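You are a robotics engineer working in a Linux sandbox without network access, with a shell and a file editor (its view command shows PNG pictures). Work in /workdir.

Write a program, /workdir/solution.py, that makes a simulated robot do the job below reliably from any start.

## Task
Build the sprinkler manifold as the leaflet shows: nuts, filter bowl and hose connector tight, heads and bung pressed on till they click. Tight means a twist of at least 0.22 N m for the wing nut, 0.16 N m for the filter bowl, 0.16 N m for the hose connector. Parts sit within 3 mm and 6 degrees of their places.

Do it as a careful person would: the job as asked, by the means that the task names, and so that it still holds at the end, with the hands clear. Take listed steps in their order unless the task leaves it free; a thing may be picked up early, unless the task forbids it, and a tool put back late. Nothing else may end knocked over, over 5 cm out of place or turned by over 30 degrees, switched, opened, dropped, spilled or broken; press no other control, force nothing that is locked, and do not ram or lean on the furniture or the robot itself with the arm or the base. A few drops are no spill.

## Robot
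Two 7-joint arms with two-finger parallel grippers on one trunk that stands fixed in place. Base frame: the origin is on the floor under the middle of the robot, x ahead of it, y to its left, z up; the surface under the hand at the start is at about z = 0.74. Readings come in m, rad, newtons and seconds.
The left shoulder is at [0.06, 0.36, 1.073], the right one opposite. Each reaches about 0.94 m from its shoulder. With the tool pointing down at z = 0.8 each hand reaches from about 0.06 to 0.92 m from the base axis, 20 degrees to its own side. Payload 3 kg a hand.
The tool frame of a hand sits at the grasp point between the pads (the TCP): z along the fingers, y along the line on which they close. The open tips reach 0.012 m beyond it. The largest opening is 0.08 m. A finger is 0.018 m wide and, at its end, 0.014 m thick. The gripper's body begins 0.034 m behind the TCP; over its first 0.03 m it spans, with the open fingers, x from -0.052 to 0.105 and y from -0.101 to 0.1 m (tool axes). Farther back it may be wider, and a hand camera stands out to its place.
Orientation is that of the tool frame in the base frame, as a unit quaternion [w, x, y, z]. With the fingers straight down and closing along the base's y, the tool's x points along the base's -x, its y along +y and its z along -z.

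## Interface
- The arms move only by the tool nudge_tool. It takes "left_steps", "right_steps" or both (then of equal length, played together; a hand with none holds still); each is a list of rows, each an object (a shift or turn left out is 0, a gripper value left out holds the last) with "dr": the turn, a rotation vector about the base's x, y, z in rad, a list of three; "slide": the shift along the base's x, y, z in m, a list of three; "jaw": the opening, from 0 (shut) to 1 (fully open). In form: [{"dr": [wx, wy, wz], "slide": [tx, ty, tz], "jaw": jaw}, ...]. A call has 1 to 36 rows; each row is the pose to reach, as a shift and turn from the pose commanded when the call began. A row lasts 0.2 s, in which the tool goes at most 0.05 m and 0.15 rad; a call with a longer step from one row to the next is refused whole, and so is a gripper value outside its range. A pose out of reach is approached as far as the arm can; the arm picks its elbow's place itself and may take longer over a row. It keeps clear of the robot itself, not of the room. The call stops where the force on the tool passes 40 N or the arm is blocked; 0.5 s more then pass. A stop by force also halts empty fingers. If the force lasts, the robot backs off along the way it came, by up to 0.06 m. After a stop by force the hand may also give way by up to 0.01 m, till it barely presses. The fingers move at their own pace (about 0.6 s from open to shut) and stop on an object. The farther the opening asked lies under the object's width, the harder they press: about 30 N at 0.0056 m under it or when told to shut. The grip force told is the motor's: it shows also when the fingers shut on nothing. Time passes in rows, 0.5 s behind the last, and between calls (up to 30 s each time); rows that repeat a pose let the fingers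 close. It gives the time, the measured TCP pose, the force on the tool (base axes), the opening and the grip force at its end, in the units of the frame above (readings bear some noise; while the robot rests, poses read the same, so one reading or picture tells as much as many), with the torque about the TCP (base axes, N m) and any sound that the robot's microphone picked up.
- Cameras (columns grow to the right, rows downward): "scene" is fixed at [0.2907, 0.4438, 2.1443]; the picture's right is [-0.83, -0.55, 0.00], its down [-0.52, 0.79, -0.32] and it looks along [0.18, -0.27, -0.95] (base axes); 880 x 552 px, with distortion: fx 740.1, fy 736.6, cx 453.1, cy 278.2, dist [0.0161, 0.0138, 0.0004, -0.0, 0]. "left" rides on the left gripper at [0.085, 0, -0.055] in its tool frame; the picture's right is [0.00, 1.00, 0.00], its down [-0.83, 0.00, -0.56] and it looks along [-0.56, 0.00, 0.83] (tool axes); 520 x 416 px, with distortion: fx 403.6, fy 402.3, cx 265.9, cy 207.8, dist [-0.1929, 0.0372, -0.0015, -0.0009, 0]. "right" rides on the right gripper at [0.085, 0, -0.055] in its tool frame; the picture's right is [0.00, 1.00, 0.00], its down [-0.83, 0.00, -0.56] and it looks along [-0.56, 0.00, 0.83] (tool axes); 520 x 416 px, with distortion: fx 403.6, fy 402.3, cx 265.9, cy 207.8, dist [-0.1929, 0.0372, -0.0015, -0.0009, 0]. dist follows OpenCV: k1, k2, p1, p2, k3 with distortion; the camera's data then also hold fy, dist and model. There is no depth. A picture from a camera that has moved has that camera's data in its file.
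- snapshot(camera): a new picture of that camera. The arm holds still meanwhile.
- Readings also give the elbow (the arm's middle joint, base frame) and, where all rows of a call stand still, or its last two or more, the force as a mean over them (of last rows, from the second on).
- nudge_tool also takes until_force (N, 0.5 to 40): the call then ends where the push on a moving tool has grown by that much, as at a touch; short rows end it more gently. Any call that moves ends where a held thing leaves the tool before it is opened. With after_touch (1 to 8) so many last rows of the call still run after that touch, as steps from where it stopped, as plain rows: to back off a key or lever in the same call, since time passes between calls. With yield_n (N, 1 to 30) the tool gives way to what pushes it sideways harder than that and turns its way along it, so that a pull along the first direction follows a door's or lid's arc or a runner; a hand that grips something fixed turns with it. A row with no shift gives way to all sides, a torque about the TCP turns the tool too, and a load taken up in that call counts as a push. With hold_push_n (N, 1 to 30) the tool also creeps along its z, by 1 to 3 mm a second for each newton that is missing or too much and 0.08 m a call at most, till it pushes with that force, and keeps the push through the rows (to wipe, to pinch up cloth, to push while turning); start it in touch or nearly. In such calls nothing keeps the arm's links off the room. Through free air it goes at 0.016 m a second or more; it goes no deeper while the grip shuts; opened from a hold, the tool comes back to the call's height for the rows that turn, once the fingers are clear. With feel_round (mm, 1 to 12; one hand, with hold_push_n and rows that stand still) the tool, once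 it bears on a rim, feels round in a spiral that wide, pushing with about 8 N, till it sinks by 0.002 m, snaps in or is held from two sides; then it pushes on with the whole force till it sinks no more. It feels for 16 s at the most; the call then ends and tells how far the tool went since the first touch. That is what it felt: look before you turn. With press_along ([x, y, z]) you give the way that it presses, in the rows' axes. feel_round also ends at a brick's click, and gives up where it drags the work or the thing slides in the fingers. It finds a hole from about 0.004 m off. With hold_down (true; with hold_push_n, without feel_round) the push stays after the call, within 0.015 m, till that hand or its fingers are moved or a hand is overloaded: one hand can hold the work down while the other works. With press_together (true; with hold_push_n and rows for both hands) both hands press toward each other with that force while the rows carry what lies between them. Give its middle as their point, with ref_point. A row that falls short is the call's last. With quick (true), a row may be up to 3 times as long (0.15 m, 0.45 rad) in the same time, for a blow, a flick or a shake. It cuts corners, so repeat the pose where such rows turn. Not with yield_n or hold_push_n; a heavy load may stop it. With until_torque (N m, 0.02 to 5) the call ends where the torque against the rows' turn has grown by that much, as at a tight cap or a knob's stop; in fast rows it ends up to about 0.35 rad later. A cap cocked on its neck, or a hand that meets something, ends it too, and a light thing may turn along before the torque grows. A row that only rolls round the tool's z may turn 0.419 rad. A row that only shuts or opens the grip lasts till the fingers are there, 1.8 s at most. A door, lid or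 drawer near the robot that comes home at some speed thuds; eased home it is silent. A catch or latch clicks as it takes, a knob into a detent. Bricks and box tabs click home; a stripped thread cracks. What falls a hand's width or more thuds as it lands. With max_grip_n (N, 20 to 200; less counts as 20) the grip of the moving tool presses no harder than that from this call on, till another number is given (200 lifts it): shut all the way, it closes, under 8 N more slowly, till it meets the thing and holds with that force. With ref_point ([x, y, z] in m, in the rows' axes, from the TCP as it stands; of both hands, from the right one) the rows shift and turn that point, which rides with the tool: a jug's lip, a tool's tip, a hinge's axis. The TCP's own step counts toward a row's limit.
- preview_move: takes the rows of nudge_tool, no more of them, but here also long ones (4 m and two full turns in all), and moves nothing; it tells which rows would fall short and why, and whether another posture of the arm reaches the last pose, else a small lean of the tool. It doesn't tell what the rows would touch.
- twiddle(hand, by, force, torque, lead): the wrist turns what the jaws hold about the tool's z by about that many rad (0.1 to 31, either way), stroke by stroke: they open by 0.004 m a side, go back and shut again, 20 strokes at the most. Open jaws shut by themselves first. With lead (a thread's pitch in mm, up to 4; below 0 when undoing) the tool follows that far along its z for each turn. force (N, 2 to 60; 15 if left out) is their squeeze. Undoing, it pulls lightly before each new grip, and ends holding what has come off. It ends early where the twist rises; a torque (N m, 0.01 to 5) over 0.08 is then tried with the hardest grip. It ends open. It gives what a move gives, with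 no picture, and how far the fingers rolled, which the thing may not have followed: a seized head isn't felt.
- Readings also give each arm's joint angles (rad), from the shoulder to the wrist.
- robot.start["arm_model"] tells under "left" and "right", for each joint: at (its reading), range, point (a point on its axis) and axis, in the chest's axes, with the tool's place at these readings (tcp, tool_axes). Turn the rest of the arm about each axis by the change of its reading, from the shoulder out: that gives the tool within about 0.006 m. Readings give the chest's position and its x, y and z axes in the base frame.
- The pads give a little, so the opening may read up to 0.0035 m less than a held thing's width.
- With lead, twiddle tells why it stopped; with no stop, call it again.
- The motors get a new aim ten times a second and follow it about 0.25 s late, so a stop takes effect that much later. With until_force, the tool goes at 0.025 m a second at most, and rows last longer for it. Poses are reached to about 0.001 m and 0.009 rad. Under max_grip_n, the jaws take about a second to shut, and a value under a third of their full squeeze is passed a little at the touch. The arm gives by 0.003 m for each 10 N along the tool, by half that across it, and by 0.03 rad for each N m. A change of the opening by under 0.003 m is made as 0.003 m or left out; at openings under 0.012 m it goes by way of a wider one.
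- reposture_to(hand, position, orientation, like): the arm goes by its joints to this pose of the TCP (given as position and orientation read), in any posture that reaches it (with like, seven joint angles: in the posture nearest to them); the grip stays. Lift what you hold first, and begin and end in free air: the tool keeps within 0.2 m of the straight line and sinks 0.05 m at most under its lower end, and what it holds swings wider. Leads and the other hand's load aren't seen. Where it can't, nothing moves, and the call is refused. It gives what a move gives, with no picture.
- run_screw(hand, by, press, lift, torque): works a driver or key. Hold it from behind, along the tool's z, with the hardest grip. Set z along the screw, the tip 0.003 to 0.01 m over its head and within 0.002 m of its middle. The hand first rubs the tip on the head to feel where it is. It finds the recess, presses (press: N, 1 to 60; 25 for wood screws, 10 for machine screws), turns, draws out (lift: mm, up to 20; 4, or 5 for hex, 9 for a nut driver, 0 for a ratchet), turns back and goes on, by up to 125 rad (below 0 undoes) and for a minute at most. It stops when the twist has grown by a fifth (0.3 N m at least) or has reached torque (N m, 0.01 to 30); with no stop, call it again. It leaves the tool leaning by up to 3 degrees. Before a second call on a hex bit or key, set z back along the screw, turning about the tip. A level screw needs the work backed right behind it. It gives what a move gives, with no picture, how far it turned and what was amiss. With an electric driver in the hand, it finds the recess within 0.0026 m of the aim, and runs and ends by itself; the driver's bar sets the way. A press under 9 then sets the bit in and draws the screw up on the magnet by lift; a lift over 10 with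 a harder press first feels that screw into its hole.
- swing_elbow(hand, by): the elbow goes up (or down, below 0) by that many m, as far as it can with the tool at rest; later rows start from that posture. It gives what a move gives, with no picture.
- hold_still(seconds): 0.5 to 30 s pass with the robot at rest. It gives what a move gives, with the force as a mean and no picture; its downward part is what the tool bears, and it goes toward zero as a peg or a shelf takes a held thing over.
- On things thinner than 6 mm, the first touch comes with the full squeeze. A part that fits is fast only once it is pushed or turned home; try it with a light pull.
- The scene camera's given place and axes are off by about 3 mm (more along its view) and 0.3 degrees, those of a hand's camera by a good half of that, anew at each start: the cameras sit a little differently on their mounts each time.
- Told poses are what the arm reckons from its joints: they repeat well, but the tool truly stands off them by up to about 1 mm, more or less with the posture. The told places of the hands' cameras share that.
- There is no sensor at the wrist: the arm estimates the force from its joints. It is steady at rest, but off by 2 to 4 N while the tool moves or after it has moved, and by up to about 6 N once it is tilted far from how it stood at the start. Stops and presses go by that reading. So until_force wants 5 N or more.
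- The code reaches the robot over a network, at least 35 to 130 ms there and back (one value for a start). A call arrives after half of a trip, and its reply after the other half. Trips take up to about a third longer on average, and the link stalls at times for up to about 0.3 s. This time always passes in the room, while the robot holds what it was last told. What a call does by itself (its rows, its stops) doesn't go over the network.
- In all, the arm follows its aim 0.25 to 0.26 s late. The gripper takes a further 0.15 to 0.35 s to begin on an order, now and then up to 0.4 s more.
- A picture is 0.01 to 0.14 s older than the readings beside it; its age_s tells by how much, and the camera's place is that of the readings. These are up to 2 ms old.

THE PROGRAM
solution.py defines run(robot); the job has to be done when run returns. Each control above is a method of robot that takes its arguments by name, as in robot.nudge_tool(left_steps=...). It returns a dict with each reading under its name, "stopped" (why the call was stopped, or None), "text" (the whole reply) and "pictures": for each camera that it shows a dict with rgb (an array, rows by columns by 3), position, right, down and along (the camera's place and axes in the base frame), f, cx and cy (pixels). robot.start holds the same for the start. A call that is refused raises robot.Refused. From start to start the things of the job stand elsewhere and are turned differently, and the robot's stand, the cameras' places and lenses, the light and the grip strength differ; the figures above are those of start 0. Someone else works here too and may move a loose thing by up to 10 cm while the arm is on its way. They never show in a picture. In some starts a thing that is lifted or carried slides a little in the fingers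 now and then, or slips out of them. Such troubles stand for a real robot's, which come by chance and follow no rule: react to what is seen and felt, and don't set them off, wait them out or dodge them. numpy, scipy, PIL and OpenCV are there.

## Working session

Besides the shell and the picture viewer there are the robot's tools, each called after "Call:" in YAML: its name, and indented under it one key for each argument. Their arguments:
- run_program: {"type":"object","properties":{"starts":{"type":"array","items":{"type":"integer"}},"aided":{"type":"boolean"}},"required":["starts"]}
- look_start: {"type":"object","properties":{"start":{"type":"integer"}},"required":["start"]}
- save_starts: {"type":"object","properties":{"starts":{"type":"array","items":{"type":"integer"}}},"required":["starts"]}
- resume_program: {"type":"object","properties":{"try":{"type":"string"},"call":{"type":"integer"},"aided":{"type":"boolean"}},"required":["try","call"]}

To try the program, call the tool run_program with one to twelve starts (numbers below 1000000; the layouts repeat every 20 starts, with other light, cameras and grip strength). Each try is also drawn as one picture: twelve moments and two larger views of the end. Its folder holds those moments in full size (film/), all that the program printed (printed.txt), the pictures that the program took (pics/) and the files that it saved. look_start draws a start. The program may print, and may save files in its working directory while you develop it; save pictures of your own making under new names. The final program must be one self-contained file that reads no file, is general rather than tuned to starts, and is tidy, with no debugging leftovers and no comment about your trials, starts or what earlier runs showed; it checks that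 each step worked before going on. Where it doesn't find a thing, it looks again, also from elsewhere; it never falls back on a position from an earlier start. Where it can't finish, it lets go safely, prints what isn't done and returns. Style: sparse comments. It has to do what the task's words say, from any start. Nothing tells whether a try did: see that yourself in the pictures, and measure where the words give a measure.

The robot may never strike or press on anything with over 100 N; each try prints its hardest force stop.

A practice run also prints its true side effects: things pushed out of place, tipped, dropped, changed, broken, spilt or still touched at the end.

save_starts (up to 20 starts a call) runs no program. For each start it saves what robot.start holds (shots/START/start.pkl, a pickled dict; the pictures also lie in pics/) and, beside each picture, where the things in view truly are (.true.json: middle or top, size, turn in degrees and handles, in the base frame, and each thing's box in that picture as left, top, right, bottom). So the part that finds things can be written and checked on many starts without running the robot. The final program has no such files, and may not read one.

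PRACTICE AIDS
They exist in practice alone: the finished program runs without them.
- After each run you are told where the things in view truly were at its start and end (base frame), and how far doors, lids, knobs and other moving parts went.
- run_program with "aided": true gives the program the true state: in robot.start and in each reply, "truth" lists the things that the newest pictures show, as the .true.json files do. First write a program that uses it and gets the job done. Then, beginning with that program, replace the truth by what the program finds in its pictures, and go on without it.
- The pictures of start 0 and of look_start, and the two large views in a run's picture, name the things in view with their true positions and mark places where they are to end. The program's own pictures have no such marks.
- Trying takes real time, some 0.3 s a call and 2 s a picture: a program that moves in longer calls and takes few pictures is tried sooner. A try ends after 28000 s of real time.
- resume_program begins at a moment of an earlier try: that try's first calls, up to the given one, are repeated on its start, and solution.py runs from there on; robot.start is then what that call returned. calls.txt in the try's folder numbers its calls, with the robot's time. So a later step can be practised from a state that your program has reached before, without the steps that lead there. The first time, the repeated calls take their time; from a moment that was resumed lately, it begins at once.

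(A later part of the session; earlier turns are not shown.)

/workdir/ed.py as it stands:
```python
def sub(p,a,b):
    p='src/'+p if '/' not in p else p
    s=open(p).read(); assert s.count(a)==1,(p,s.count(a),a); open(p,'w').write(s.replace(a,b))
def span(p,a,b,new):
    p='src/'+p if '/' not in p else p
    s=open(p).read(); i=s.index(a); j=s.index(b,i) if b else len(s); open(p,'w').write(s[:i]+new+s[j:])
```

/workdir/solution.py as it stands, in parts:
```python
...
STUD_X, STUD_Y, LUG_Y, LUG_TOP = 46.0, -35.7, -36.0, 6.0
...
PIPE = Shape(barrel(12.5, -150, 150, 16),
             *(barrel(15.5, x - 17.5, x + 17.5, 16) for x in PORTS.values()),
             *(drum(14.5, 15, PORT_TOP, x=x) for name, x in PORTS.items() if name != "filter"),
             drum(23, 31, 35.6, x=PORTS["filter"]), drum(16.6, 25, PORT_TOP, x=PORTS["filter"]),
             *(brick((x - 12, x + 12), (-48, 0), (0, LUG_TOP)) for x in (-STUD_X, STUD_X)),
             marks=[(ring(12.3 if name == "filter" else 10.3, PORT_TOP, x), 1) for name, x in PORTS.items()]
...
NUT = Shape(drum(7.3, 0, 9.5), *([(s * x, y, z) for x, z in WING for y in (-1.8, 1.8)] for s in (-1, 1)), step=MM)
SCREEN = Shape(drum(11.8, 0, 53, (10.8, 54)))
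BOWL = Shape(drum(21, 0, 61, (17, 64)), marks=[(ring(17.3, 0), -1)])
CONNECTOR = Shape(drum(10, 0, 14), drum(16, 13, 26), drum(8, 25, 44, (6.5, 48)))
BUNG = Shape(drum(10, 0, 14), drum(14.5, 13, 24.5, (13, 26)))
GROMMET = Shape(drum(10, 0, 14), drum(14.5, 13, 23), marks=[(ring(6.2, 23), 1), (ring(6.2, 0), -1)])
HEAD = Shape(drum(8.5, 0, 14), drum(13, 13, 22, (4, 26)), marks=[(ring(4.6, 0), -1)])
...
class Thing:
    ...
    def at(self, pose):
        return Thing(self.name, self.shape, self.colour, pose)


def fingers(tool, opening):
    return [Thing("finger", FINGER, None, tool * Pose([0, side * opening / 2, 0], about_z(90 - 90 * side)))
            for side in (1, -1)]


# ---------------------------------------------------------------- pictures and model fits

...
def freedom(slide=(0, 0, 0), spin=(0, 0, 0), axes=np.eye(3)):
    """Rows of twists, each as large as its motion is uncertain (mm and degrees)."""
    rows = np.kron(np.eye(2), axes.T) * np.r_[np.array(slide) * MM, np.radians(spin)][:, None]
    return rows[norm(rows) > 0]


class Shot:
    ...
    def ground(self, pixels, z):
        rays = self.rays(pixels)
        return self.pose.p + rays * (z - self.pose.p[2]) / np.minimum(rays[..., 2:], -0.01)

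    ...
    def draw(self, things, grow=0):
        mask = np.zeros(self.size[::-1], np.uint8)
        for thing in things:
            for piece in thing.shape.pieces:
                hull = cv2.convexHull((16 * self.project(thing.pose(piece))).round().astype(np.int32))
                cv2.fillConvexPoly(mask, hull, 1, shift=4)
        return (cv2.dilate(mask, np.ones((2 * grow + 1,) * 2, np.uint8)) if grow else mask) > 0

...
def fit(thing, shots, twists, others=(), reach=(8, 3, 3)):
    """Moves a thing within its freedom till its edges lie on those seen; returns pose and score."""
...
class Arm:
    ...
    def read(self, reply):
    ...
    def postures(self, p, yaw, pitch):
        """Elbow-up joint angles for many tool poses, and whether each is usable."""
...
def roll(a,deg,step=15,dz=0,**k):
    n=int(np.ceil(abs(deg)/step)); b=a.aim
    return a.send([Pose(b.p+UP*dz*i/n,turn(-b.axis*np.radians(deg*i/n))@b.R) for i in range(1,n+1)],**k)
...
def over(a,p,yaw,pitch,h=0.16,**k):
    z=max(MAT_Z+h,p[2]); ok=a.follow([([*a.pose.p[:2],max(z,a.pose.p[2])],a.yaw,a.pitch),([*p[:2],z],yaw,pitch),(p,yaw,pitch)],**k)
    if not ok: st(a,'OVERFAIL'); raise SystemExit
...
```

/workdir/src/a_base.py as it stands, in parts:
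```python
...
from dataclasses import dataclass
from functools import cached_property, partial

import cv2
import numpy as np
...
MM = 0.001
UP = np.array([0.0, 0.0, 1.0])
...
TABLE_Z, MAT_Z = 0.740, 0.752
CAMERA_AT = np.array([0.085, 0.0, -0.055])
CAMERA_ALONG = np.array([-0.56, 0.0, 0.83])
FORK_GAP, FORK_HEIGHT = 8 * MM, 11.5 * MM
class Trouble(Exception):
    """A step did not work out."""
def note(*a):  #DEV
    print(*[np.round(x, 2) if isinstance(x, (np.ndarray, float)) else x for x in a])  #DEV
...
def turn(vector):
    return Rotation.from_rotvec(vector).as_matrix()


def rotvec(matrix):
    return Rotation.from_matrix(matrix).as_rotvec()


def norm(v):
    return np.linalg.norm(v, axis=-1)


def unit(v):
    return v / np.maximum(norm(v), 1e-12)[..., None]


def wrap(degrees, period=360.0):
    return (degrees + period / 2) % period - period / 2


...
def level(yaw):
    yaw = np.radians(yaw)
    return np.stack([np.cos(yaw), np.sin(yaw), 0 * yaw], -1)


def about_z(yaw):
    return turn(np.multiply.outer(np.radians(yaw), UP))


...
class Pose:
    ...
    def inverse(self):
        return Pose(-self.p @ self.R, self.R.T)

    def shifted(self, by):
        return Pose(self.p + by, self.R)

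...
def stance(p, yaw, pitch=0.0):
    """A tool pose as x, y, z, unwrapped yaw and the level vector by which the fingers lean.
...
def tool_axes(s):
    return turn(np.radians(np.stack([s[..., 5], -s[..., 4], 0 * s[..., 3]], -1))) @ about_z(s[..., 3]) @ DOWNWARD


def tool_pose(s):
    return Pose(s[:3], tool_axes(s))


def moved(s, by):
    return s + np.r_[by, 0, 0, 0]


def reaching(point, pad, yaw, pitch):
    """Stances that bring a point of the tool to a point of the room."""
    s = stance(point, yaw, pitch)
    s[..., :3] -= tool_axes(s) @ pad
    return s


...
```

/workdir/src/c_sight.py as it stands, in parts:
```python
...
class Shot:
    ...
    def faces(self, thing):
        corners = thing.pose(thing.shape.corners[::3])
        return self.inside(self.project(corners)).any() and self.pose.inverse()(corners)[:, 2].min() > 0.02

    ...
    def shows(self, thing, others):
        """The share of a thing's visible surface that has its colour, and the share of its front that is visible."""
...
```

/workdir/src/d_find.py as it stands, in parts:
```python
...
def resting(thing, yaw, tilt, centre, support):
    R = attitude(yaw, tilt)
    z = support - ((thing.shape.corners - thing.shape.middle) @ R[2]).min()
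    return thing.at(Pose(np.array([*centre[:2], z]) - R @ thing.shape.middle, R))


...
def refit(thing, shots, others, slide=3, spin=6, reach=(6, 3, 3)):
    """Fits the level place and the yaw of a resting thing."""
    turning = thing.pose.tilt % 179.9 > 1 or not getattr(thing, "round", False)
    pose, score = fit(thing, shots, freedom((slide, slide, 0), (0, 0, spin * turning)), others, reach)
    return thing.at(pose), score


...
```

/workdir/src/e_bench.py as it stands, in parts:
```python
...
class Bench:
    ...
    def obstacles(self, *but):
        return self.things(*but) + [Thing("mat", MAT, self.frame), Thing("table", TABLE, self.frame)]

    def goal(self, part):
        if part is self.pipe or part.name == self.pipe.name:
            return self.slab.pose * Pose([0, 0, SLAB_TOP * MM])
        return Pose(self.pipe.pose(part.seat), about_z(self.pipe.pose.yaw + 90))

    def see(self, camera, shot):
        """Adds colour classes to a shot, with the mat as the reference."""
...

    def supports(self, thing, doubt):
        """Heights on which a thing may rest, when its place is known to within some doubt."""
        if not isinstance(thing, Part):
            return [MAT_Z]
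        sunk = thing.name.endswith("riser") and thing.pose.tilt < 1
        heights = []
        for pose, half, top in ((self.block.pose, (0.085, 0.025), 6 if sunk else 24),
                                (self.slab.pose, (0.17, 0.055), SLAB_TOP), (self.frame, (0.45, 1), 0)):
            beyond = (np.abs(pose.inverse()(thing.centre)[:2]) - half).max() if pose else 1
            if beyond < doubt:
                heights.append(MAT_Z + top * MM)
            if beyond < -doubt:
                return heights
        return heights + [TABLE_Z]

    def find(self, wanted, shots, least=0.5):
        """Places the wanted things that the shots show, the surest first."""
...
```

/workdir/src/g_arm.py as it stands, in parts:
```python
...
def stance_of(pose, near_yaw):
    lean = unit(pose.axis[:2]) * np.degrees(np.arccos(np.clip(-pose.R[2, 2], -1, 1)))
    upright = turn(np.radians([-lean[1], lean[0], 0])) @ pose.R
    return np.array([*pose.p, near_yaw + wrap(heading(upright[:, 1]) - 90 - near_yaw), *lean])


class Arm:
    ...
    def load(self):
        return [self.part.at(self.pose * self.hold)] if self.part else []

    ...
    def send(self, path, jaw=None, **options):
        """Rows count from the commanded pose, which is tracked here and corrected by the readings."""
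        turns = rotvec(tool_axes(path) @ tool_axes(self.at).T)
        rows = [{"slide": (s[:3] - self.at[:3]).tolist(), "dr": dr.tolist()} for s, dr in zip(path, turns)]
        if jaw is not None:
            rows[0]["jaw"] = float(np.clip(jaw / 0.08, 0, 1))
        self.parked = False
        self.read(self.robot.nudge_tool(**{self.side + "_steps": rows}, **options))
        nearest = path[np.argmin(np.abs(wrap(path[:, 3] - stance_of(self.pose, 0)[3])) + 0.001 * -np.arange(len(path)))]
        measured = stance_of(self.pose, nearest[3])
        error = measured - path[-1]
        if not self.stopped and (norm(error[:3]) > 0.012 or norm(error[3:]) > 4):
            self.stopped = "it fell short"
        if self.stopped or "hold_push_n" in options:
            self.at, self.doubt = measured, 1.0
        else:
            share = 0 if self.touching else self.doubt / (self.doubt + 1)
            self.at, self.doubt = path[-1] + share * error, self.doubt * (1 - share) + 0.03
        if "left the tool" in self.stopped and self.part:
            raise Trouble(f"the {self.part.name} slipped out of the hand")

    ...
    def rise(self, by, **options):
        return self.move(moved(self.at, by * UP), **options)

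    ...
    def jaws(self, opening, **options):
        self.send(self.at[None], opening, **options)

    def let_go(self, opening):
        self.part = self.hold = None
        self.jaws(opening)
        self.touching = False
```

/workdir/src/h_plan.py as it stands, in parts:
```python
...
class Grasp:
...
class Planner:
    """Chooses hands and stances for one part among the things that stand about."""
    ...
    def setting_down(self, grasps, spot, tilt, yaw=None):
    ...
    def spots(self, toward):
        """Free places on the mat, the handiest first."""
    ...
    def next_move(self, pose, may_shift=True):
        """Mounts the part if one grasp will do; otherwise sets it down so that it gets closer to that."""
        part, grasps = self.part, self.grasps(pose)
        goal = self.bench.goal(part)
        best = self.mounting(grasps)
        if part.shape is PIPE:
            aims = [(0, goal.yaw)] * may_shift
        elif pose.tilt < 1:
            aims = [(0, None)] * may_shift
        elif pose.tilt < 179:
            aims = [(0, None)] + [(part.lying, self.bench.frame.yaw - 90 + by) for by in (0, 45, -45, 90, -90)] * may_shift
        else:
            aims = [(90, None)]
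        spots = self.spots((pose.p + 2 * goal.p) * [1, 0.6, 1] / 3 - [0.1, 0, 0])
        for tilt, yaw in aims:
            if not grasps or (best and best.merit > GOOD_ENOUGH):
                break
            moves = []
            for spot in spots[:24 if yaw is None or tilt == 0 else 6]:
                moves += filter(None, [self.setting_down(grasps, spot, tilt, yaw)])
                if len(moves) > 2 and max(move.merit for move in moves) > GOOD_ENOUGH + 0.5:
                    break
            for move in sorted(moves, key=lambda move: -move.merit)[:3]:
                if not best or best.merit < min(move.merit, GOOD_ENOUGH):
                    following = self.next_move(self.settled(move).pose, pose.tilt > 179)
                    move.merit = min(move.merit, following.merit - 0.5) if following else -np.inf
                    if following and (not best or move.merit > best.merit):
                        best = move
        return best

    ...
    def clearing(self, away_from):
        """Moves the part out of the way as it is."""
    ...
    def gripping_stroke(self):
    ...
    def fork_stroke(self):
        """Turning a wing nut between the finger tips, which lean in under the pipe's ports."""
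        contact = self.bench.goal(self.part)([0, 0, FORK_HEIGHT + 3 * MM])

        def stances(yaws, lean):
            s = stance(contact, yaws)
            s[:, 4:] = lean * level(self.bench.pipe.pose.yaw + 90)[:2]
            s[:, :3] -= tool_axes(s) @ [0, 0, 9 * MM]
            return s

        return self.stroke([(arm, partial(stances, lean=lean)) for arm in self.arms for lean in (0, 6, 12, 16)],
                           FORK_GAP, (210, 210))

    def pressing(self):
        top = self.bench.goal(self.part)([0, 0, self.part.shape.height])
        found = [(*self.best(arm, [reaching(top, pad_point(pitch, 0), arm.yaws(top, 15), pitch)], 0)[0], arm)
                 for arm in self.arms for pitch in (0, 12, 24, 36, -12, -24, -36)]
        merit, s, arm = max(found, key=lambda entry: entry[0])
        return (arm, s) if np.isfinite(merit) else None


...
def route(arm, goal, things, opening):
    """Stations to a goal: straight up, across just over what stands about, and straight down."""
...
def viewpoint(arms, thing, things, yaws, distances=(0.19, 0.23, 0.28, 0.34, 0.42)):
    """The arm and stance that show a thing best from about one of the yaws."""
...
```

```bash
cd /workdir && ./py - <<'EOF'
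from ed import *
sub('h_plan.py','pose.tilt > 179)\n','bool(pose.tilt > 179))\n')
sub('h_plan.py','for lean in (0, 6, 12, 16)]','for lean in (0, 8, 14, 18)]')
EOF
cat > src/i_job.py <<'EOF'
# ---------------------------------------------------------------- the job

class Job:
    def __init__(self, robot):
        self.robot, self.bench = robot, Bench()
        self.arms = [Arm(robot, side) for side in ("left", "right")]

    def planner(self, part, *absent):
        return Planner(self.bench, self.arms, part, *absent)

    # ---- moving and looking

    def travel(self, arm, goal, opening=None):
        for other in self.arms:
            if other is not arm:
                self.park(other)
        self.cross(arm, goal, opening)

    def cross(self, arm, goal, opening=None):
        things = self.bench.obstacles(*arm.load)
        stations = route(arm, goal, things, arm.opening if opening is None else opening)
        if opening is not None and stations[0][2] > arm.at[2] + 0.005 and arm.at[2] < MAT_Z + 0.2:
            arm.move(stations[0])
        arm.move(*stations, jaw=opening, step=0.03 if arm.part else 0.045)

    def park(self, arm):
        if not arm.parked:
            self.cross(arm, stance([0.5, 0.48 * arm.sign, 1.1], 0))
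            arm.parked = True

    def look(self, arm):
        picture = self.robot.snapshot(camera=arm.side)["pictures"][arm.side]
        shot = Shot(picture, arm.mount, fingers(arm.pose, arm.opening))
        self.keep(arm, picture)  #DEV
        return self.bench.see(arm.side, shot)

    def look_down(self, arm, point, distance, yaw):
        for pitch in (-10, 0, 10, 20, 30):
            s = stance(point, yaw, pitch)
            s[:3] -= tool_axes(s) @ (CAMERA_AT + distance * CAMERA_ALONG)
            if arm.postures(s[None])[0][0] < 1:
                break
        if self.bench.slab.pose:
            self.travel(arm, s, 0.08)
        else:
            arm.move(s)
        return self.look(arm)

    def look_at(self, thing, yaws, **options):
        view = viewpoint(self.arms, thing, self.bench.obstacles(thing), yaws, **options)
        if not view:
            raise Trouble(f"no view of the {thing.name}")
        self.travel(*view, 0.08)
        return self.look(view[0])

    def overview(self, arm, places=((0.17, -0.04), (0.4, -0.03))):
        frame = self.bench.frame
        return [self.look_down(arm, frame([-arm.sign * u, v, 0]), 0.44, frame.yaw + 90) for u, v in places]

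    def begin(self):
        bench = self.bench
        for distance, spread in ((0.55, 0.2), (0.62, 0.12), (0.5, 0.3)):
            shots = [self.look_down(arm, [0.68, spread * arm.sign, MAT_Z], distance, -12 * arm.sign) for arm in self.arms]
            bench.find([bench.slab], shots)
            if bench.slab.pose:
                bench.frame = bench.slab.pose
                bench.find([bench.pipe], [bench.see(arm.side, shot) for arm, shot in zip(self.arms, shots)])
                if bench.pipe.pose:
                    break
        else:
            raise Trouble("the slab and the pipe were not found")
        shots = []
        for arm in self.arms[::-1]:
            self.calibrate(arm)
            shots += self.overview(arm)
        bench.find([bench.block], shots)
        self.survey(shots)

    def calibrate(self, arm):
        bench = self.bench
        middle = bench.frame([-0.03 * arm.sign, -0.14, 0.175])
        middle[:2] -= unit(middle - arm.shoulder)[:2] * max(0, norm((middle - arm.shoulder)[:2]) - 0.76)
        for _ in range(3):
            shots = []
            for yaw in (-70, 70, 0):
                self.travel(arm, stance(middle, yaw * arm.sign))
                shots.append(self.look(arm))
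            for thing in (bench.slab, bench.pipe):
                thing.pose = refit(thing, shots, bench.things(thing), 4, 1.5, (14, 6, 3))[0].pose
            mount, score = calibrate(shots, [bench.pipe, bench.slab], [], Pose())
            note(" calib", arm.side, mount.p * 1000, score)  #DEV
            if score > 0.4:
                arm.mount, bench.frame = mount, bench.slab.pose
                return
            bench.pipe.pose = None
            self.search([bench.pipe])
        raise Trouble(f"the {arm.side} camera could not be checked")

    def survey(self, shots=None):
        """Looks the whole mat over and finds anew what is not where it was."""
        bench = self.bench
        shots = shots or [shot for arm in sorted(self.arms, key=lambda arm: arm.parked) for shot in self.overview(arm)]
        for part in bench.astray(shots):
            part.pose = None
        bench.find(bench.loose(), shots)
        note(" survey: missing", [p.name for p in bench.loose() if not p.pose], "weak", [(p.name, round(float(p.score), 2)) for p in bench.loose() if p.pose and p.score < 0.62])  #DEV

    def search(self, wanted):
        for places in (((0.17, -0.04), (0.4, -0.03)), ((0.02, -0.1), (0.25, -0.15)), ((0.05, 0.05), (0.3, 0.12), (0.52, 0))):
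            shots = [shot for arm in sorted(self.arms, key=lambda arm: arm.parked) for shot in self.overview(arm, places)]
            self.survey(shots)
            if all(thing.pose for thing in wanted):
                return
        raise Trouble(f"the {wanted[0].name} was not found")

    def inspect(self, part):
        """Makes sure from close by where a loose part is and how it lies."""
        bench, ahead = self.bench, self.bench.frame.yaw + 90
        if not part.pose:
            self.search([part])
        options = dict(distances=(0.3, 0.36, 0.42)) if part.shape.radius > 0.05 else {}
        shots = [self.look_at(part, ahead + side * np.array([35, 15, 60, 85]), **options) for side in (1, -1)]
        guesses = bench.guesses(part, shots, part.centre)
        note(" inspect", part.name, [(round(float(s), 2), round(g.pose.tilt), round(g.pose.yaw), (bench.frame.inverse()(g.centre) * 1000).round().tolist()) for s, g in guesses[:2]])  #DEV
        guesses = [guess for score, guess in guesses if score > max(0.52, guesses[0][0] - 0.1)]
        if not guesses:
            part.pose = None
            raise Trouble(f"the {part.name} is not where it was")
        part.pose = min(guesses, key=lambda guess: norm(guess.centre - part.centre)).pose
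        if bench.astray(shots) or bench.strangers(shots, part.centre):
            self.survey()
            if not part.pose:
                raise Trouble(f"the {part.name} was moved")

    def track(self, arm, shots):
        """Follows the slab, and the pipe on it, which may have shifted a little."""
        bench = self.bench
        lead = bench.pipe if bench.pipe.mounted else bench.slab
        others = bench.things(lead, *arm.load) + arm.load
        pose, score = fit(lead, shots, freedom((1.5, 1.5, 0), (0, 0, 0.5)), others, (10, 4, 3))
        if score < 0.4:
            pose, score = fit(lead, shots, freedom((6, 6, 0), (0, 0, 2)), others, (40, 12, 4, 3))
        if score < 0.35:
            raise Trouble(f"the {lead.name} is not where it was")
        change = pose * lead.pose.inverse()
        if norm(pose.p - lead.pose.p) > MM or score < 0.5: note("  track", score, (pose.p - lead.pose.p) * 1000, pose.yaw - lead.pose.yaw)  #DEV
        for thing in (bench.slab, *(part for part in bench.parts if part.mounted)):
            thing.pose = change * thing.pose

    # ---- picking and placing

    def pick(self, part, grasp):
        arm, bench = grasp.arm, self.bench
        self.travel(arm, moved(grasp.stance, (0.04 + part.shape.height * (part.pose.tilt < 1) - grasp.point[2] * (part.pose.tilt < 1)) * UP), grasp.width + 9 * MM)
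        shot = self.look(arm)
        others = bench.things(part)
        seen, score = refit(part, [shot], others, 2, 3, (12, 4, 3))
        if score < 0.4 or shot.shows(seen, others)[0] < 0.4 or norm(seen.centre - part.centre) > 0.006:
            note("  hover", score, shot.shows(seen, others), (seen.centre - part.centre) * 1000)  #DEV
            raise Trouble(f"the {part.name} is not where it was")
        s = moved(grasp.stance, seen.pose(grasp.point) - part.pose(grasp.point))
        s = reaching(seen.pose(grasp.point), tool_pose(s).inverse()(seen.pose(grasp.point)),
                     s[3] + wrap(seen.pose.yaw - part.pose.yaw), s[4:] @ level(s[3])[:2])
        part.pose = seen.pose
        arm.move(np.r_[s[:2], arm.at[2], s[3:]])
        if arm.move(s, step=0.005, until_force=11) and arm.at[2] > s[2] + 0.002:
            raise Trouble(f"the hand met something over the {part.name}")
        arm.touching = True
        arm.jaws(26 * MM if part.shape is GROMMET and not grasp.endwise else 0, max_grip_n=22 if part.shape is SCREEN else 45)
        if not -0.0045 < arm.opening - grasp.width < 0.003:
            raise Trouble(f"the {part.name} is not in the grip ({arm.opening / MM:.1f} mm)")
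        hold = arm.pose.inverse() * part.pose
        hold = hold.shifted([0, -hold(grasp.point)[1], 0])
        part.pose = refit(part.at(arm.pose * hold), [self.look(arm)], others, 0.7, 0.3, (6, 3, 3))[0].pose
        arm.part, arm.hold, arm.touching = part, arm.pose.inverse() * part.pose, False
        note("  picked", score, arm.opening * 1000, (arm.hold.p - grasp.hold.p) * 1000)  #DEV

    def check_hold(self, arm, shot):
        """Sees whether the held part has slid in the fingers."""
        part, = arm.load
        others = self.bench.things(part)
        steady = fit(part, [shot], freedom((0.4, 0.4, 0.3), (0.2, 0.4, 0.2), arm.pose.R), others, (3, 3))
        loose = freedom((3, 0, 3), (0, 5, 0), arm.pose.R)
        slid = fit(part, [shot], np.vstack([loose, freedom((0, 0.4, 0), (0, 0, 0), arm.pose.R)]), others, (20, 8, 3, 3))
        pose, score = slid if slid[1] > steady[1] + 0.04 else steady
        note("  hold", steady[1], (steady[0].p - part.pose.p) @ arm.pose.R * 1000, slid[1], (slid[0].p - part.pose.p) @ arm.pose.R * 1000, np.degrees(rotvec(slid[0].R @ part.pose.R.T) @ arm.pose.R)[1])  #DEV
        if score < 0.35 or shot.shows(part.at(pose), others)[0] < 0.3:
            raise Trouble(f"the {part.name} does not sit right in the hand")
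        arm.hold = arm.pose.inverse() * pose

    def set_down(self, arm, place):
        part = arm.part
        self.travel(arm, moved(place, 0.014 * UP))
        touched = arm.move(moved(place, -0.008 * UP), step=0.0015, until_force=6)
        pose = arm.pose * arm.hold
        note("  set down", touched, (part.at(pose).bottom - MAT_Z) * 1000)  #DEV
        arm.let_go(arm.opening + 0.01)
        tilt = (0, part.lying, 180)[round(pose.tilt / 90)]
        part.pose = resting(part, pose.yaw, tilt, pose(part.shape.middle), MAT_Z).pose
        arm.rise(0.04)

    def over_seat(self, arm, height):
        """The stance that holds the part upright, its foot at a height over its seat."""
        goal, held = self.bench.goal(arm.part), arm.pose * arm.hold
        right = np.cross(held.axis, UP) if held.tilt > 1.5 else np.zeros(3)
        if arm.part.shape is PIPE:
            right = right + np.radians(wrap(goal.yaw - held.yaw)) * UP
        R = turn(right) @ (arm.pose.R if right.any() else tool_axes(arm.at))
        point = [0, LUG_Y * MM, 0] if arm.part.shape is PIPE else np.zeros(3)
        return stance_of(Pose(self.opening_of(arm.part, point) + height * UP - R @ arm.hold(point), R), arm.at[3])

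    def opening_of(self, part, point):
        if part.shape is HEAD:
            riser = self.bench.under(part)
            return riser.pose([0, 0, riser.shape.height - 9 * MM])
        if part.shape is NUT:
            return self.bench.goal(part).p
        return self.bench.goal(part)(point)

    def insert(self, arm, place):
        part, bench = arm.part, self.bench
        rim = part.rim - part.seat[2]
        self.travel(arm, moved(place, (rim + 0.012) * UP))
        for _ in range(3):
            shot = self.look(arm)
            self.check_hold(arm, shot)
            self.track(arm, [shot])
            if part.shape is HEAD:
                riser = bench.under(part)
                lean = freedom(spin=(1.5, 1.5, 0))
                lean[:, :3] = np.cross(lean[:, 3:], riser.centre - riser.pose([0, 0, 0.012]))
                riser.pose, score = fit(riser, [shot], lean, bench.things(riser, part) + arm.load, (12, 4, 3))
                note("  riser", score, riser.pose.axis * 57.3)  #DEV
            s = self.over_seat(arm, rim + 0.004)
            far = norm((s - arm.at)[:2]) > 0.003 or norm((s - arm.at)[3:]) > 3
            arm.move(moved(s, 0.008 * UP), *[s] * (not far), step=0.008)
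            if not far:
                break
        arm.touching = True
        start = arm.at

        def depth():
            return (arm.pose * arm.hold).p[2] - bench.goal(part).p[2]

        forces = [7] + [force for force in (13, 20, 27, 34) if force <= part.push and (force < 15 or part.shape is not GROMMET)]
        for offset in [(0, 0)] + [radius * level(a)[:2] for radius in (1.2 * MM, 2.4 * MM) for a in range(0, 360, 60)]:
            arm.move(moved(start, [*offset, 0]))
            for force in forces:
                arm.move(moved(start, [*offset, -rim - 0.008 - force * 0.0003]), step=0.001, until_force=force)
                note("  push", force, depth() * 1000, arm.force)  #DEV
                if arm.snapped or (force >= 20 and depth() > rim - 0.0025):
                    break
            if depth() < rim - 0.0025 or part.shape is BOWL:
                break
            arm.rise(0.005)
        else:
            raise Trouble(f"the {part.name} does not go in")
        part.pose, part.mounted, part.clicked = arm.pose * arm.hold, True, arm.snapped
        arm.let_go((part.grip if arm.opening < part.grip[1] + 0.004 else part.side_grip)[1] + 6 * MM)
        arm.rise(0.035)
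        return arm

    def bring(self, part):
        """Takes a part to its seat, setting it down on the way where it has to be turned or handed over."""
        for _ in range(6):
            self.inspect(part)
            move = self.planner(part).next_move(part.pose)
            if not move:
                self.make_room(part, lambda planner: planner.next_move(part.pose), part.centre)
                continue
            note(" move", move.grasp.arm.side, move.grasp.stance[3:], move.place[3:], move.merit, move.final, "t", move.grasp.arm.reply["t"])  #DEV
            self.pick(part, move.grasp)
            if move.final:
                return self.insert(move.grasp.arm, move.place)
            self.set_down(move.grasp.arm, move.place)
        raise Trouble(f"the {part.name} could not be brought to its place")

    def make_room(self, part, plan, place):
        """Moves aside the loose part that stands in the way of a plan."""
        seat = self.bench.goal(part).p
        others = [other for other in self.bench.loose() if other.pose and other is not part]
        others.sort(key=lambda other: min(norm(other.centre - place), norm(other.centre - seat)))
        for count in (1, 2, 3):
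            for group in combinations(others[:4], count):
                if plan(self.planner(part, *group, *[self.bench.slab] * (part.mounted and part.shape is NUT))):
                    for other in group:
                        self.inspect(other)
                        move = self.planner(other).clearing([place, seat])
                        if move:
                            self.pick(other, move.grasp)
                            return self.set_down(move.grasp.arm, move.place)
        raise Trouble(f"there is no room to handle the {part.name}")

    # ---- fastening

    def height_of(self, part, arm):
        """Looks how far a mounted part stands over its seat."""
        bench = self.bench
        shot = self.look(arm)
        if part is not bench.pipe:
            self.track(arm, [shot])
        goal, others = bench.goal(part), bench.things(part)
        yaws = part.pose.yaw + np.arange(0, 180, 20) if part.shape is NUT else [goal.yaw]
        twists = freedom((0.8, 0.8, 2), (0.3, 0.3, 0) if part.round else (0.3, 0.3, 6 if part.shape is NUT else 0.5))
        foot = self.opening_of(part, np.zeros(3))
        fits = [fit(part.at(Pose(foot + lift * MM * UP, about_z(yaw))), [shot], twists, others, (9, 3, 3))
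                for lift in (0, 3, 6, 10) for yaw in yaws]
        pose, score = max(fits, key=lambda pair: pair[1])
        colour = shot.shows(part.at(pose), others)[0]
        note("  seen", score, colour, (pose.p - foot) * 1000, pose.yaw, "t", arm.reply["t"])  #DEV
        if score < 0.4 or colour < 0.35:
            part.pose, part.mounted = None, False
            raise Trouble(f"the {part.name} is not in its place")
        part.pose = pose
        return pose.p[2] - foot[2]

    def press(self, part):
        plan = self.planner(part).pressing()
        if not plan:
            raise Trouble(f"there is no room to press the {part.name}")
        arm, s = plan
        s[:2] += (part.pose([0, 0, part.shape.height]) - self.bench.goal(part).p)[:2] * (part.shape.height > 0.03 or part.shape is HEAD)
        above = max(0.0, part.pose.p[2] - self.bench.goal(part).p[2])
        self.travel(arm, moved(s, (above + 0.004) * UP), 0)
        arm.touching = True
        arm.move(moved(s, -0.014 * UP), step=0.001, until_force=part.push)
        note("  pressed", (arm.pose.p[2] - s[2]) * 1000)  #DEV
        part.clicked |= arm.snapped
        arm.touching = False
        arm.rise(0.035)
        arm.jaws(0.04)
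        return arm

    def screw(self, part):
        plan = self.planner(part).gripping_stroke()
        if not plan:
            self.make_room(part, Planner.gripping_stroke, part.centre)
            return self.screw(part)
        arm, stances, first, last, width = plan
        opening = width + 7 * MM
        note(" screw", arm.side, stances.keywords, first, last)  #DEV
        self.travel(arm, moved(stances(first), 0.04 * UP), opening)
        self.track(arm, [self.look(arm)])
        shift = self.bench.goal(part).p - tool_pose(stances(first))(stances.args[1])
        shift[2] = 0
        if arm.move(moved(stances(first), shift), step=0.005, until_force=11):
            raise Trouble(f"the hand met something at the {part.name}")
        turned = stops = 0
        while stops < 2 and turned < 6 * 360:
            arm.touching = True
            arm.jaws(0, max_grip_n=32)
            if abs(arm.opening - width) > 0.004:
                raise Trouble(f"the {part.name} is not in the grip")
            yaws = np.linspace(first, last, int((first - last) / (3 if stops else 6)) + 2)[1:]
            stopped = arm.move(*moved(stances(yaws), shift), until_torque=0.4)
            stops = stops + 1 if stopped and (not stops or first - arm.at[3] < 35) else int(stopped)
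            turned += first - arm.at[3]
            if stopped or turned > 700: note("  turned", turned, stopped, arm.torque[2], arm.force, arm.opening * 1000)  #DEV
            arm.let_go(opening)
            if stops < 2:
                arm.move(*moved(stances(np.linspace(arm.at[3], first, int((first - arm.at[3]) / 7) + 2)), shift))
        arm.rise(0.04)
        if stops < 2:
            raise Trouble(f"the {part.name} does not come tight")
        return arm

    def spin(self, part):
        """Runs a wing nut down between the finger tips, half a turn at a time."""
        plan = self.planner(part, self.bench.slab).fork_stroke()
        if not plan:
            self.make_room(part, Planner.fork_stroke, part.centre)
            return self.spin(part)
        arm, stances, first, last = plan
        note(" spin", arm.side, stances.keywords, first, last)  #DEV
        middle = (first + last) / 2
        self.travel(arm, moved(stances(middle), 0.035 * UP), 0.04)
        above = self.height_of(part, arm)
        shift = self.bench.goal(part).p - tool_pose(stances(middle))([0, 0, 9 * MM])
        shift[2] = 0
        arm.jaws(FORK_GAP)
        wings, stops, tight_at = part.pose.yaw + 90, 0, None
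        for _ in range(30):
            yaw = first - (first - wings) % 180
            yaw += 180 * (yaw < last + 40)
            s = moved(stances(yaw), shift)
            arm.move(moved(np.r_[s[:3], arm.at[3], s[4:]], (above + 0.013) * UP))
            arm.roll(yaw)
            arm.move(moved(s, (above + 0.002) * UP), step=0.004, until_force=7) or arm.move(moved(s, -0.004 * UP), step=0.001, until_force=6)
            touch = arm.pose.p[2] - s[2]
            if touch > above + 0.004:
                arm.rise(0.025)
                arm.jaws(0.04)
                raise Trouble(f"the fingers did not find the {part.name}'s wings")
            arm.touching, above = True, touch
            s[2] += touch + 0.3 * MM
            while stops < 2 and arm.at[3] > last + 1:
                stopped = arm.move(np.r_[s[:3], last, s[4:]], angle=3 if stops else 7.4, until_torque=0.4)
                note("  fork", yaw, touch * 1000, arm.at[3], stopped, arm.torque @ arm.pose.axis, arm.force)  #DEV
                stops = stops + 1 if stopped and (not stops or abs(wrap(arm.at[3] - tight_at, 180)) < 20) else int(stopped)
                tight_at = arm.at[3]
                arm.move(np.r_[s[:3], arm.at[3] + (20 if stopped else 13), s[4:]])
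                if not stopped:
                    break
            wings = arm.at[3]
            arm.touching = False
            if stops == 2:
                arm.rise(0.035)
                arm.jaws(0.04)
                return arm
        arm.rise(0.035)
        raise Trouble(f"the {part.name} does not come tight")

    def fasten(self, part, arm):
        if part.shape is NUT:
            arm = self.spin(part)
        elif part.shape in (BOWL, CONNECTOR):
            self.height_of(part, arm)
            arm = self.screw(part)
        elif part.push and (self.height_of(part, arm) > 1.2 * MM or part.shape is GROMMET
                            or (part.shape in (BUNG, HEAD) and not part.clicked)):
            arm = self.press(part)
        elif part.push:
            return
        if self.height_of(part, arm) > 1.8 * MM:
            raise Trouble(f"the {part.name} is not right down")

    def recover(self):
        """Frees the hands; a held part is put on the mat."""
        for arm in self.arms:
            part, touching = arm.part, arm.touching
            if part and "left the tool" not in arm.stopped and arm.opening > 0.008:
                arm.touching = False
                arm.rise(0.03)
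                grasp = Grasp(arm, arm.at, arm.hold, part.handle([0, 0, part.grip[0]]), arm.opening, 0)
                planner = self.planner(part)
                for spot in planner.spots(arm.pose.p):
                    move = planner.setting_down([grasp], spot, part.pose.tilt) or planner.setting_down([grasp], spot, 0)
                    if move:
                        self.set_down(arm, move.place)
                        break
            elif part:
                part.pose = None
            if arm.part or touching:
                arm.let_go(arm.opening + 0.008)
            if not arm.parked:
                arm.rise(0.03)

    def mount(self, part):
        arm = None
        for _ in range(6):
            try:
                if not part.mounted:
                    arm = self.bring(part)
                elif not arm:
                    self.look_at(part, self.bench.frame.yaw + 90 + np.array([0, 30, -30, 60, -60]))
                    arm = next(arm for arm in self.arms if not arm.parked)
                self.fasten(part, arm)
                return True
            except Trouble as trouble:
                print(trouble)
                arm = None
                self.recover()
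        return False


def run(robot):
    job = Job(robot)
    job = dev_hook(job)  #DEV
    try:
        if not job.bench.slab.pose:  #DEV
            job.begin()  #DEVINDENT
        for part in job.bench.parts:
            if getattr(part, "done", False): continue  #DEV
            job.checkpoint(part)  #DEV
            if not job.mount(part):
                break
            part.done = True
    except (Trouble, robot.Refused) as trouble:
        print(trouble)
    for arm in job.arms:
        job.park(arm)
    print("not done:", [part.name for part in job.bench.parts if not getattr(part, "done", False)])
EOF
cat > src/z_dev.py <<'EOF'


import os, pickle, json, sys, time  #DEVFILE
CFG = json.load(open('/workdir/cfg.json'))


class Counted:
    def __init__(self, robot):
        self.robot, self.n = robot, 0
        self.start, self.Refused = robot.start, robot.Refused

    def __getattr__(self, name):
        def call(**k):
            self.n += 1
            return getattr(self.robot, name)(**k)
        return call


def plain(v):
    return ('Pose', v.p, v.R) if isinstance(v, Pose) else v


def unplain(v):
    return Pose(*v[1:]) if isinstance(v, tuple) and len(v) == 3 and isinstance(v[0], str) and v[0] == 'Pose' else v


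def state_of(job):
    b = job.bench
    pack = lambda o, skip: {k: plain(v) for k, v in o.__dict__.items() if k not in skip}
    return dict(n=job.robot.n, frame=plain(b.frame), tints=dict(b.tints), things=[pack(t, ('shape',)) for t in (b.slab, b.block, *b.parts)],
                arms=[dict(pack(a, ('robot', 'part', 'reply')), held=a.part and a.part.name, t=a.reply['t']) for a in job.arms])


def restore(bench, arms, S):
    bench.frame, bench.tints = unplain(S['frame']), S['tints']
    for t, d in zip((bench.slab, bench.block, *bench.parts), S['things']):
        t.__dict__.update({k: unplain(v) for k, v in d.items() if k in ('pose', 'mounted', 'done', 'clicked', 'score')})
    for a, d in zip(arms, S['arms']):
        a.__dict__.update({k: unplain(v) for k, v in d.items()})
        a.part = next((p for p in bench.parts if p.name == d['held']), None); a.reply = {'t': d['t']}


def checkpoint(job, part):
    note('==', part.name, 'call', job.robot.n, 't', max(a.reply['t'] for a in job.arms), 'cpu', round(time.process_time()))
    pickle.dump(state_of(job), open('cp_%d.pkl' % job.robot.n, 'wb'))
    if part.name == CFG.get('stop'): raise Trouble('dev stop')


def keep(job, arm, picture):
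    job.pics = getattr(job, 'pics', 0) + 1
    pickle.dump((job.pics, arm.side, {k: v for k, v in picture.items() if k != 'rgb'}, state_of(job)), open('shots.pkl', 'ab'))


Job.checkpoint, Job.keep = checkpoint, keep
_Job = Job
_init = Job.__init__


def init(self, robot):
    robot = Counted(robot)
    if 'arm_model' in robot.start and not CFG.get('resume'):
        return _init(self, robot)
    S = pickle.load(open(CFG['resume'], 'rb'))
    self.robot, self.bench, self.arms = robot, Bench(), [object.__new__(Arm) for _ in range(2)]
    restore(self.bench, self.arms, S); robot.n = S['n']
    for a in self.arms: a.robot = robot


Job.__init__ = init


def dev_hook(job):
    return job
EOF
./py - <<'EOF'
from ed import *
sub('a_base.py','from functools import cached_property, partial\n','from functools import cached_property, partial\nfrom itertools import combinations\n')
sub('a_base.py','    return s + np.r_[by, 0, 0, 0]','    return s + np.r_[by, 0, 0, 0]')
sub('e_bench.py','''    def goal(self, part):
        if part is self.pipe or part.name == self.pipe.name:
''','''    def loose(self):
        return [part for part in self.parts if not part.mounted]

    def under(self, head):
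        return next(part for part in self.parts if part.name.endswith("riser") and part.seat[0] == head.seat[0])

    def goal(self, part):
        if part.shape is PIPE:
''')
sub('e_bench.py','''    def supports(''','''    def astray(self, shots):
        """Loose parts that the shots should show but don't."""
        gone = []
        for part in (part for part in self.loose() if part.pose):
            views = [shot.shows(part, self.things(part)) for shot in shots if shot.faces(part)]
            views = [colour for colour, visible in views if visible > 0.7]
            if views and min(views) < 0.3:
                gone.append(part)
                note("  astray", part.name, views)  #DEV
        return gone

    def strangers(self, shots, near):
        """Whether the shots agree that something unknown lies near a place."""
        places = []
        for shot in shots:
            odd = np.any([shot.colours[part.colour] for part in self.parts[1:]], axis=0) & shot.bench
            odd &= ~shot.draw(self.things() + shot.blinds, 9)
            _, _, stats, middles = cv2.connectedComponentsWithStats(cv2.erode(odd.astype(np.uint8), np.ones((3, 3))))
            for area, place in zip(stats[1:, 4], shot.ground(middles, MAT_Z + 0.01)[1:]):
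                if area * (norm(place - shot.pose.p) / shot.K[0, 0]) ** 2 > 110e-6 and norm(place - near) < 0.13:
                    places.append(place)
        if places: note("  strangers", self.frame.inverse()(places) * 1000)  #DEV
        return bool(places)

    def supports(''')
EOF
cat > build.sh <<'EOF'
#!/bin/bash
# ./build.sh [final] ; cfg.json: {"resume": path, "stop": part name}
cd /workdir
if [ "$1" == final ]; then cat src/[a-y]_*.py | grep -v '#DEV$' | sed -E 's/^    (.*)  #DEVINDENT$/\1/' > solution.py
else cat src/*.py > solution.py; echo "${1:-{\}}" > cfg.json; fi
python3 -c "compile(open('solution.py').read(),'s','exec')"
EOF
./build.sh '{"stop":"filter screen"}'; cat cfg.json
./py t6.py 0,9 > v/o1.txt 2>&1 & ./py t6.py 17,5 > v/o2.txt 2>&1; wait; cat v/o1.txt v/o2.txt
```

```text
{"stop":"filter screen"}
0 [ 0.68 -0.  ] 38s left wing nut: l 55/-15>39/-15 m3.6E @-60,-151 r 129/-51>90/39 m4.1 @360,-59 r 90/10>0/10 m5.8 FORK ('r', 14, 150) | right wing nut: r 37/38>135/-52 m3.8 @-60,-174 l -45/0>-15/0 m7.3 FORK NONE | filter bowl: l 1/-10>-6/-10 m3.3 @-60,-111 r -6/30>105/-60 m3.8 @-60,-151 r 45/0>30/0 m8.4 TURN ('r', 0, 110, -40) | hose connector: l 78/-55>-120/35 m4.5 @-120,-151 r 45/0>45/0 m7.8 TURN ('l', 10, -55, -135) | short riser: r 50/0>219/0 m3.4 @-11,-140 l -141/-42>-120/55 m3.9
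9 [ 0.77 -0.01] 37s left wing nut: l 4/0>-43/0 m3.0E @-60,-125 l -133/-48>0/42 m3.5 @119,-125 l 0/0>15/0 m7.4 FORK ('r', 18, 155) | right wing nut: l 67/0>47/0 m3.2 @-3,-121 l -133/-48>0/42 m3.7 @119,-125 r 0/0>0/0 m8.1 FORK ('l', 18, -10) | filter bowl: l 27/-55>-105/35 m4.7 @-60,-152 l -30/0>-15/0 m8.4 TURN ('l', 0, 55, -95) | bung: l -102/30>-30/30 m5.3 | hose connector: l -62/38>-105/-52 m4.4 @-120,-152 l -29/0>-45/0 m8.2 TURN ('l', 10, -45, -130) | long grommet: r -122/-15>92/-15 m3.7E @60,-152 l 1/35>-90/-44 m4.2 @-60,-152 l -30/0>-60/0 m7.6 | red head: r 45/30>150/-60 m3.8 @-62,-178 r 150/-38>-30/37 m4.9
17 [ 0.82 -0.08] 27s pipe: NONE | left wing nut: l 25/0>40/0 m3.3 @-63,-121 l -140/-48>0/42 m3.8 @120,-152 r 0/0>0/0 m7.0 FORK ('r', 14, 135) | right wing nut: l -147/30>-150/-60 m3.8 @60,-174 r 30/0>0/0 m7.8 FORK NONE | filter bowl: l 7/10>-185/10 m3.2 @-120,-139 r -5/38>-60/-52 m3.7 @-60,-152 l -104/20>-15/20 m6.7 TURN ('r', 20, 65, -15) | hose connector: l -45/0>-185/0 m3.2 @-120,-129 r -5/41>120/-49 m3.7 @-60,-125 l 29/10>-45/10 m6.9 TURN ('l', 20, -45, -80)
5 [ 0.7  -0.02] 38s left wing nut: l 41/0>-93/0 m3.3E @-120,-125 r -3/33>135/-57 m3.8 @-120,-175 r -45/0>0/0 m7.0 FORK ('r', 14, 150) | right wing nut: r 76/10>132/10 m3.2 @-56,-148 r 131/-48>15/42 m3.7 @-240,-175 r 15/10>165/10 m6.7 FORK ('l', 18, -15) | filter bowl: l -103/-15>87/-15 m3.4E @-120,-125 r -3/33>105/-57 m3.9 @-60,-152 r 45/0>30/0 m8.4 TURN ('l', 0, 50, -100) | hose connector: l -181/35>-120/-55 m3.9 @-120,-152 l -29/0>-60/0 m7.8 TURN ('l', 10, -55, -135) | red head: r 169/20>105/-55 m4.1 @120,-152 l -45/0>-30/0 m8.6
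```

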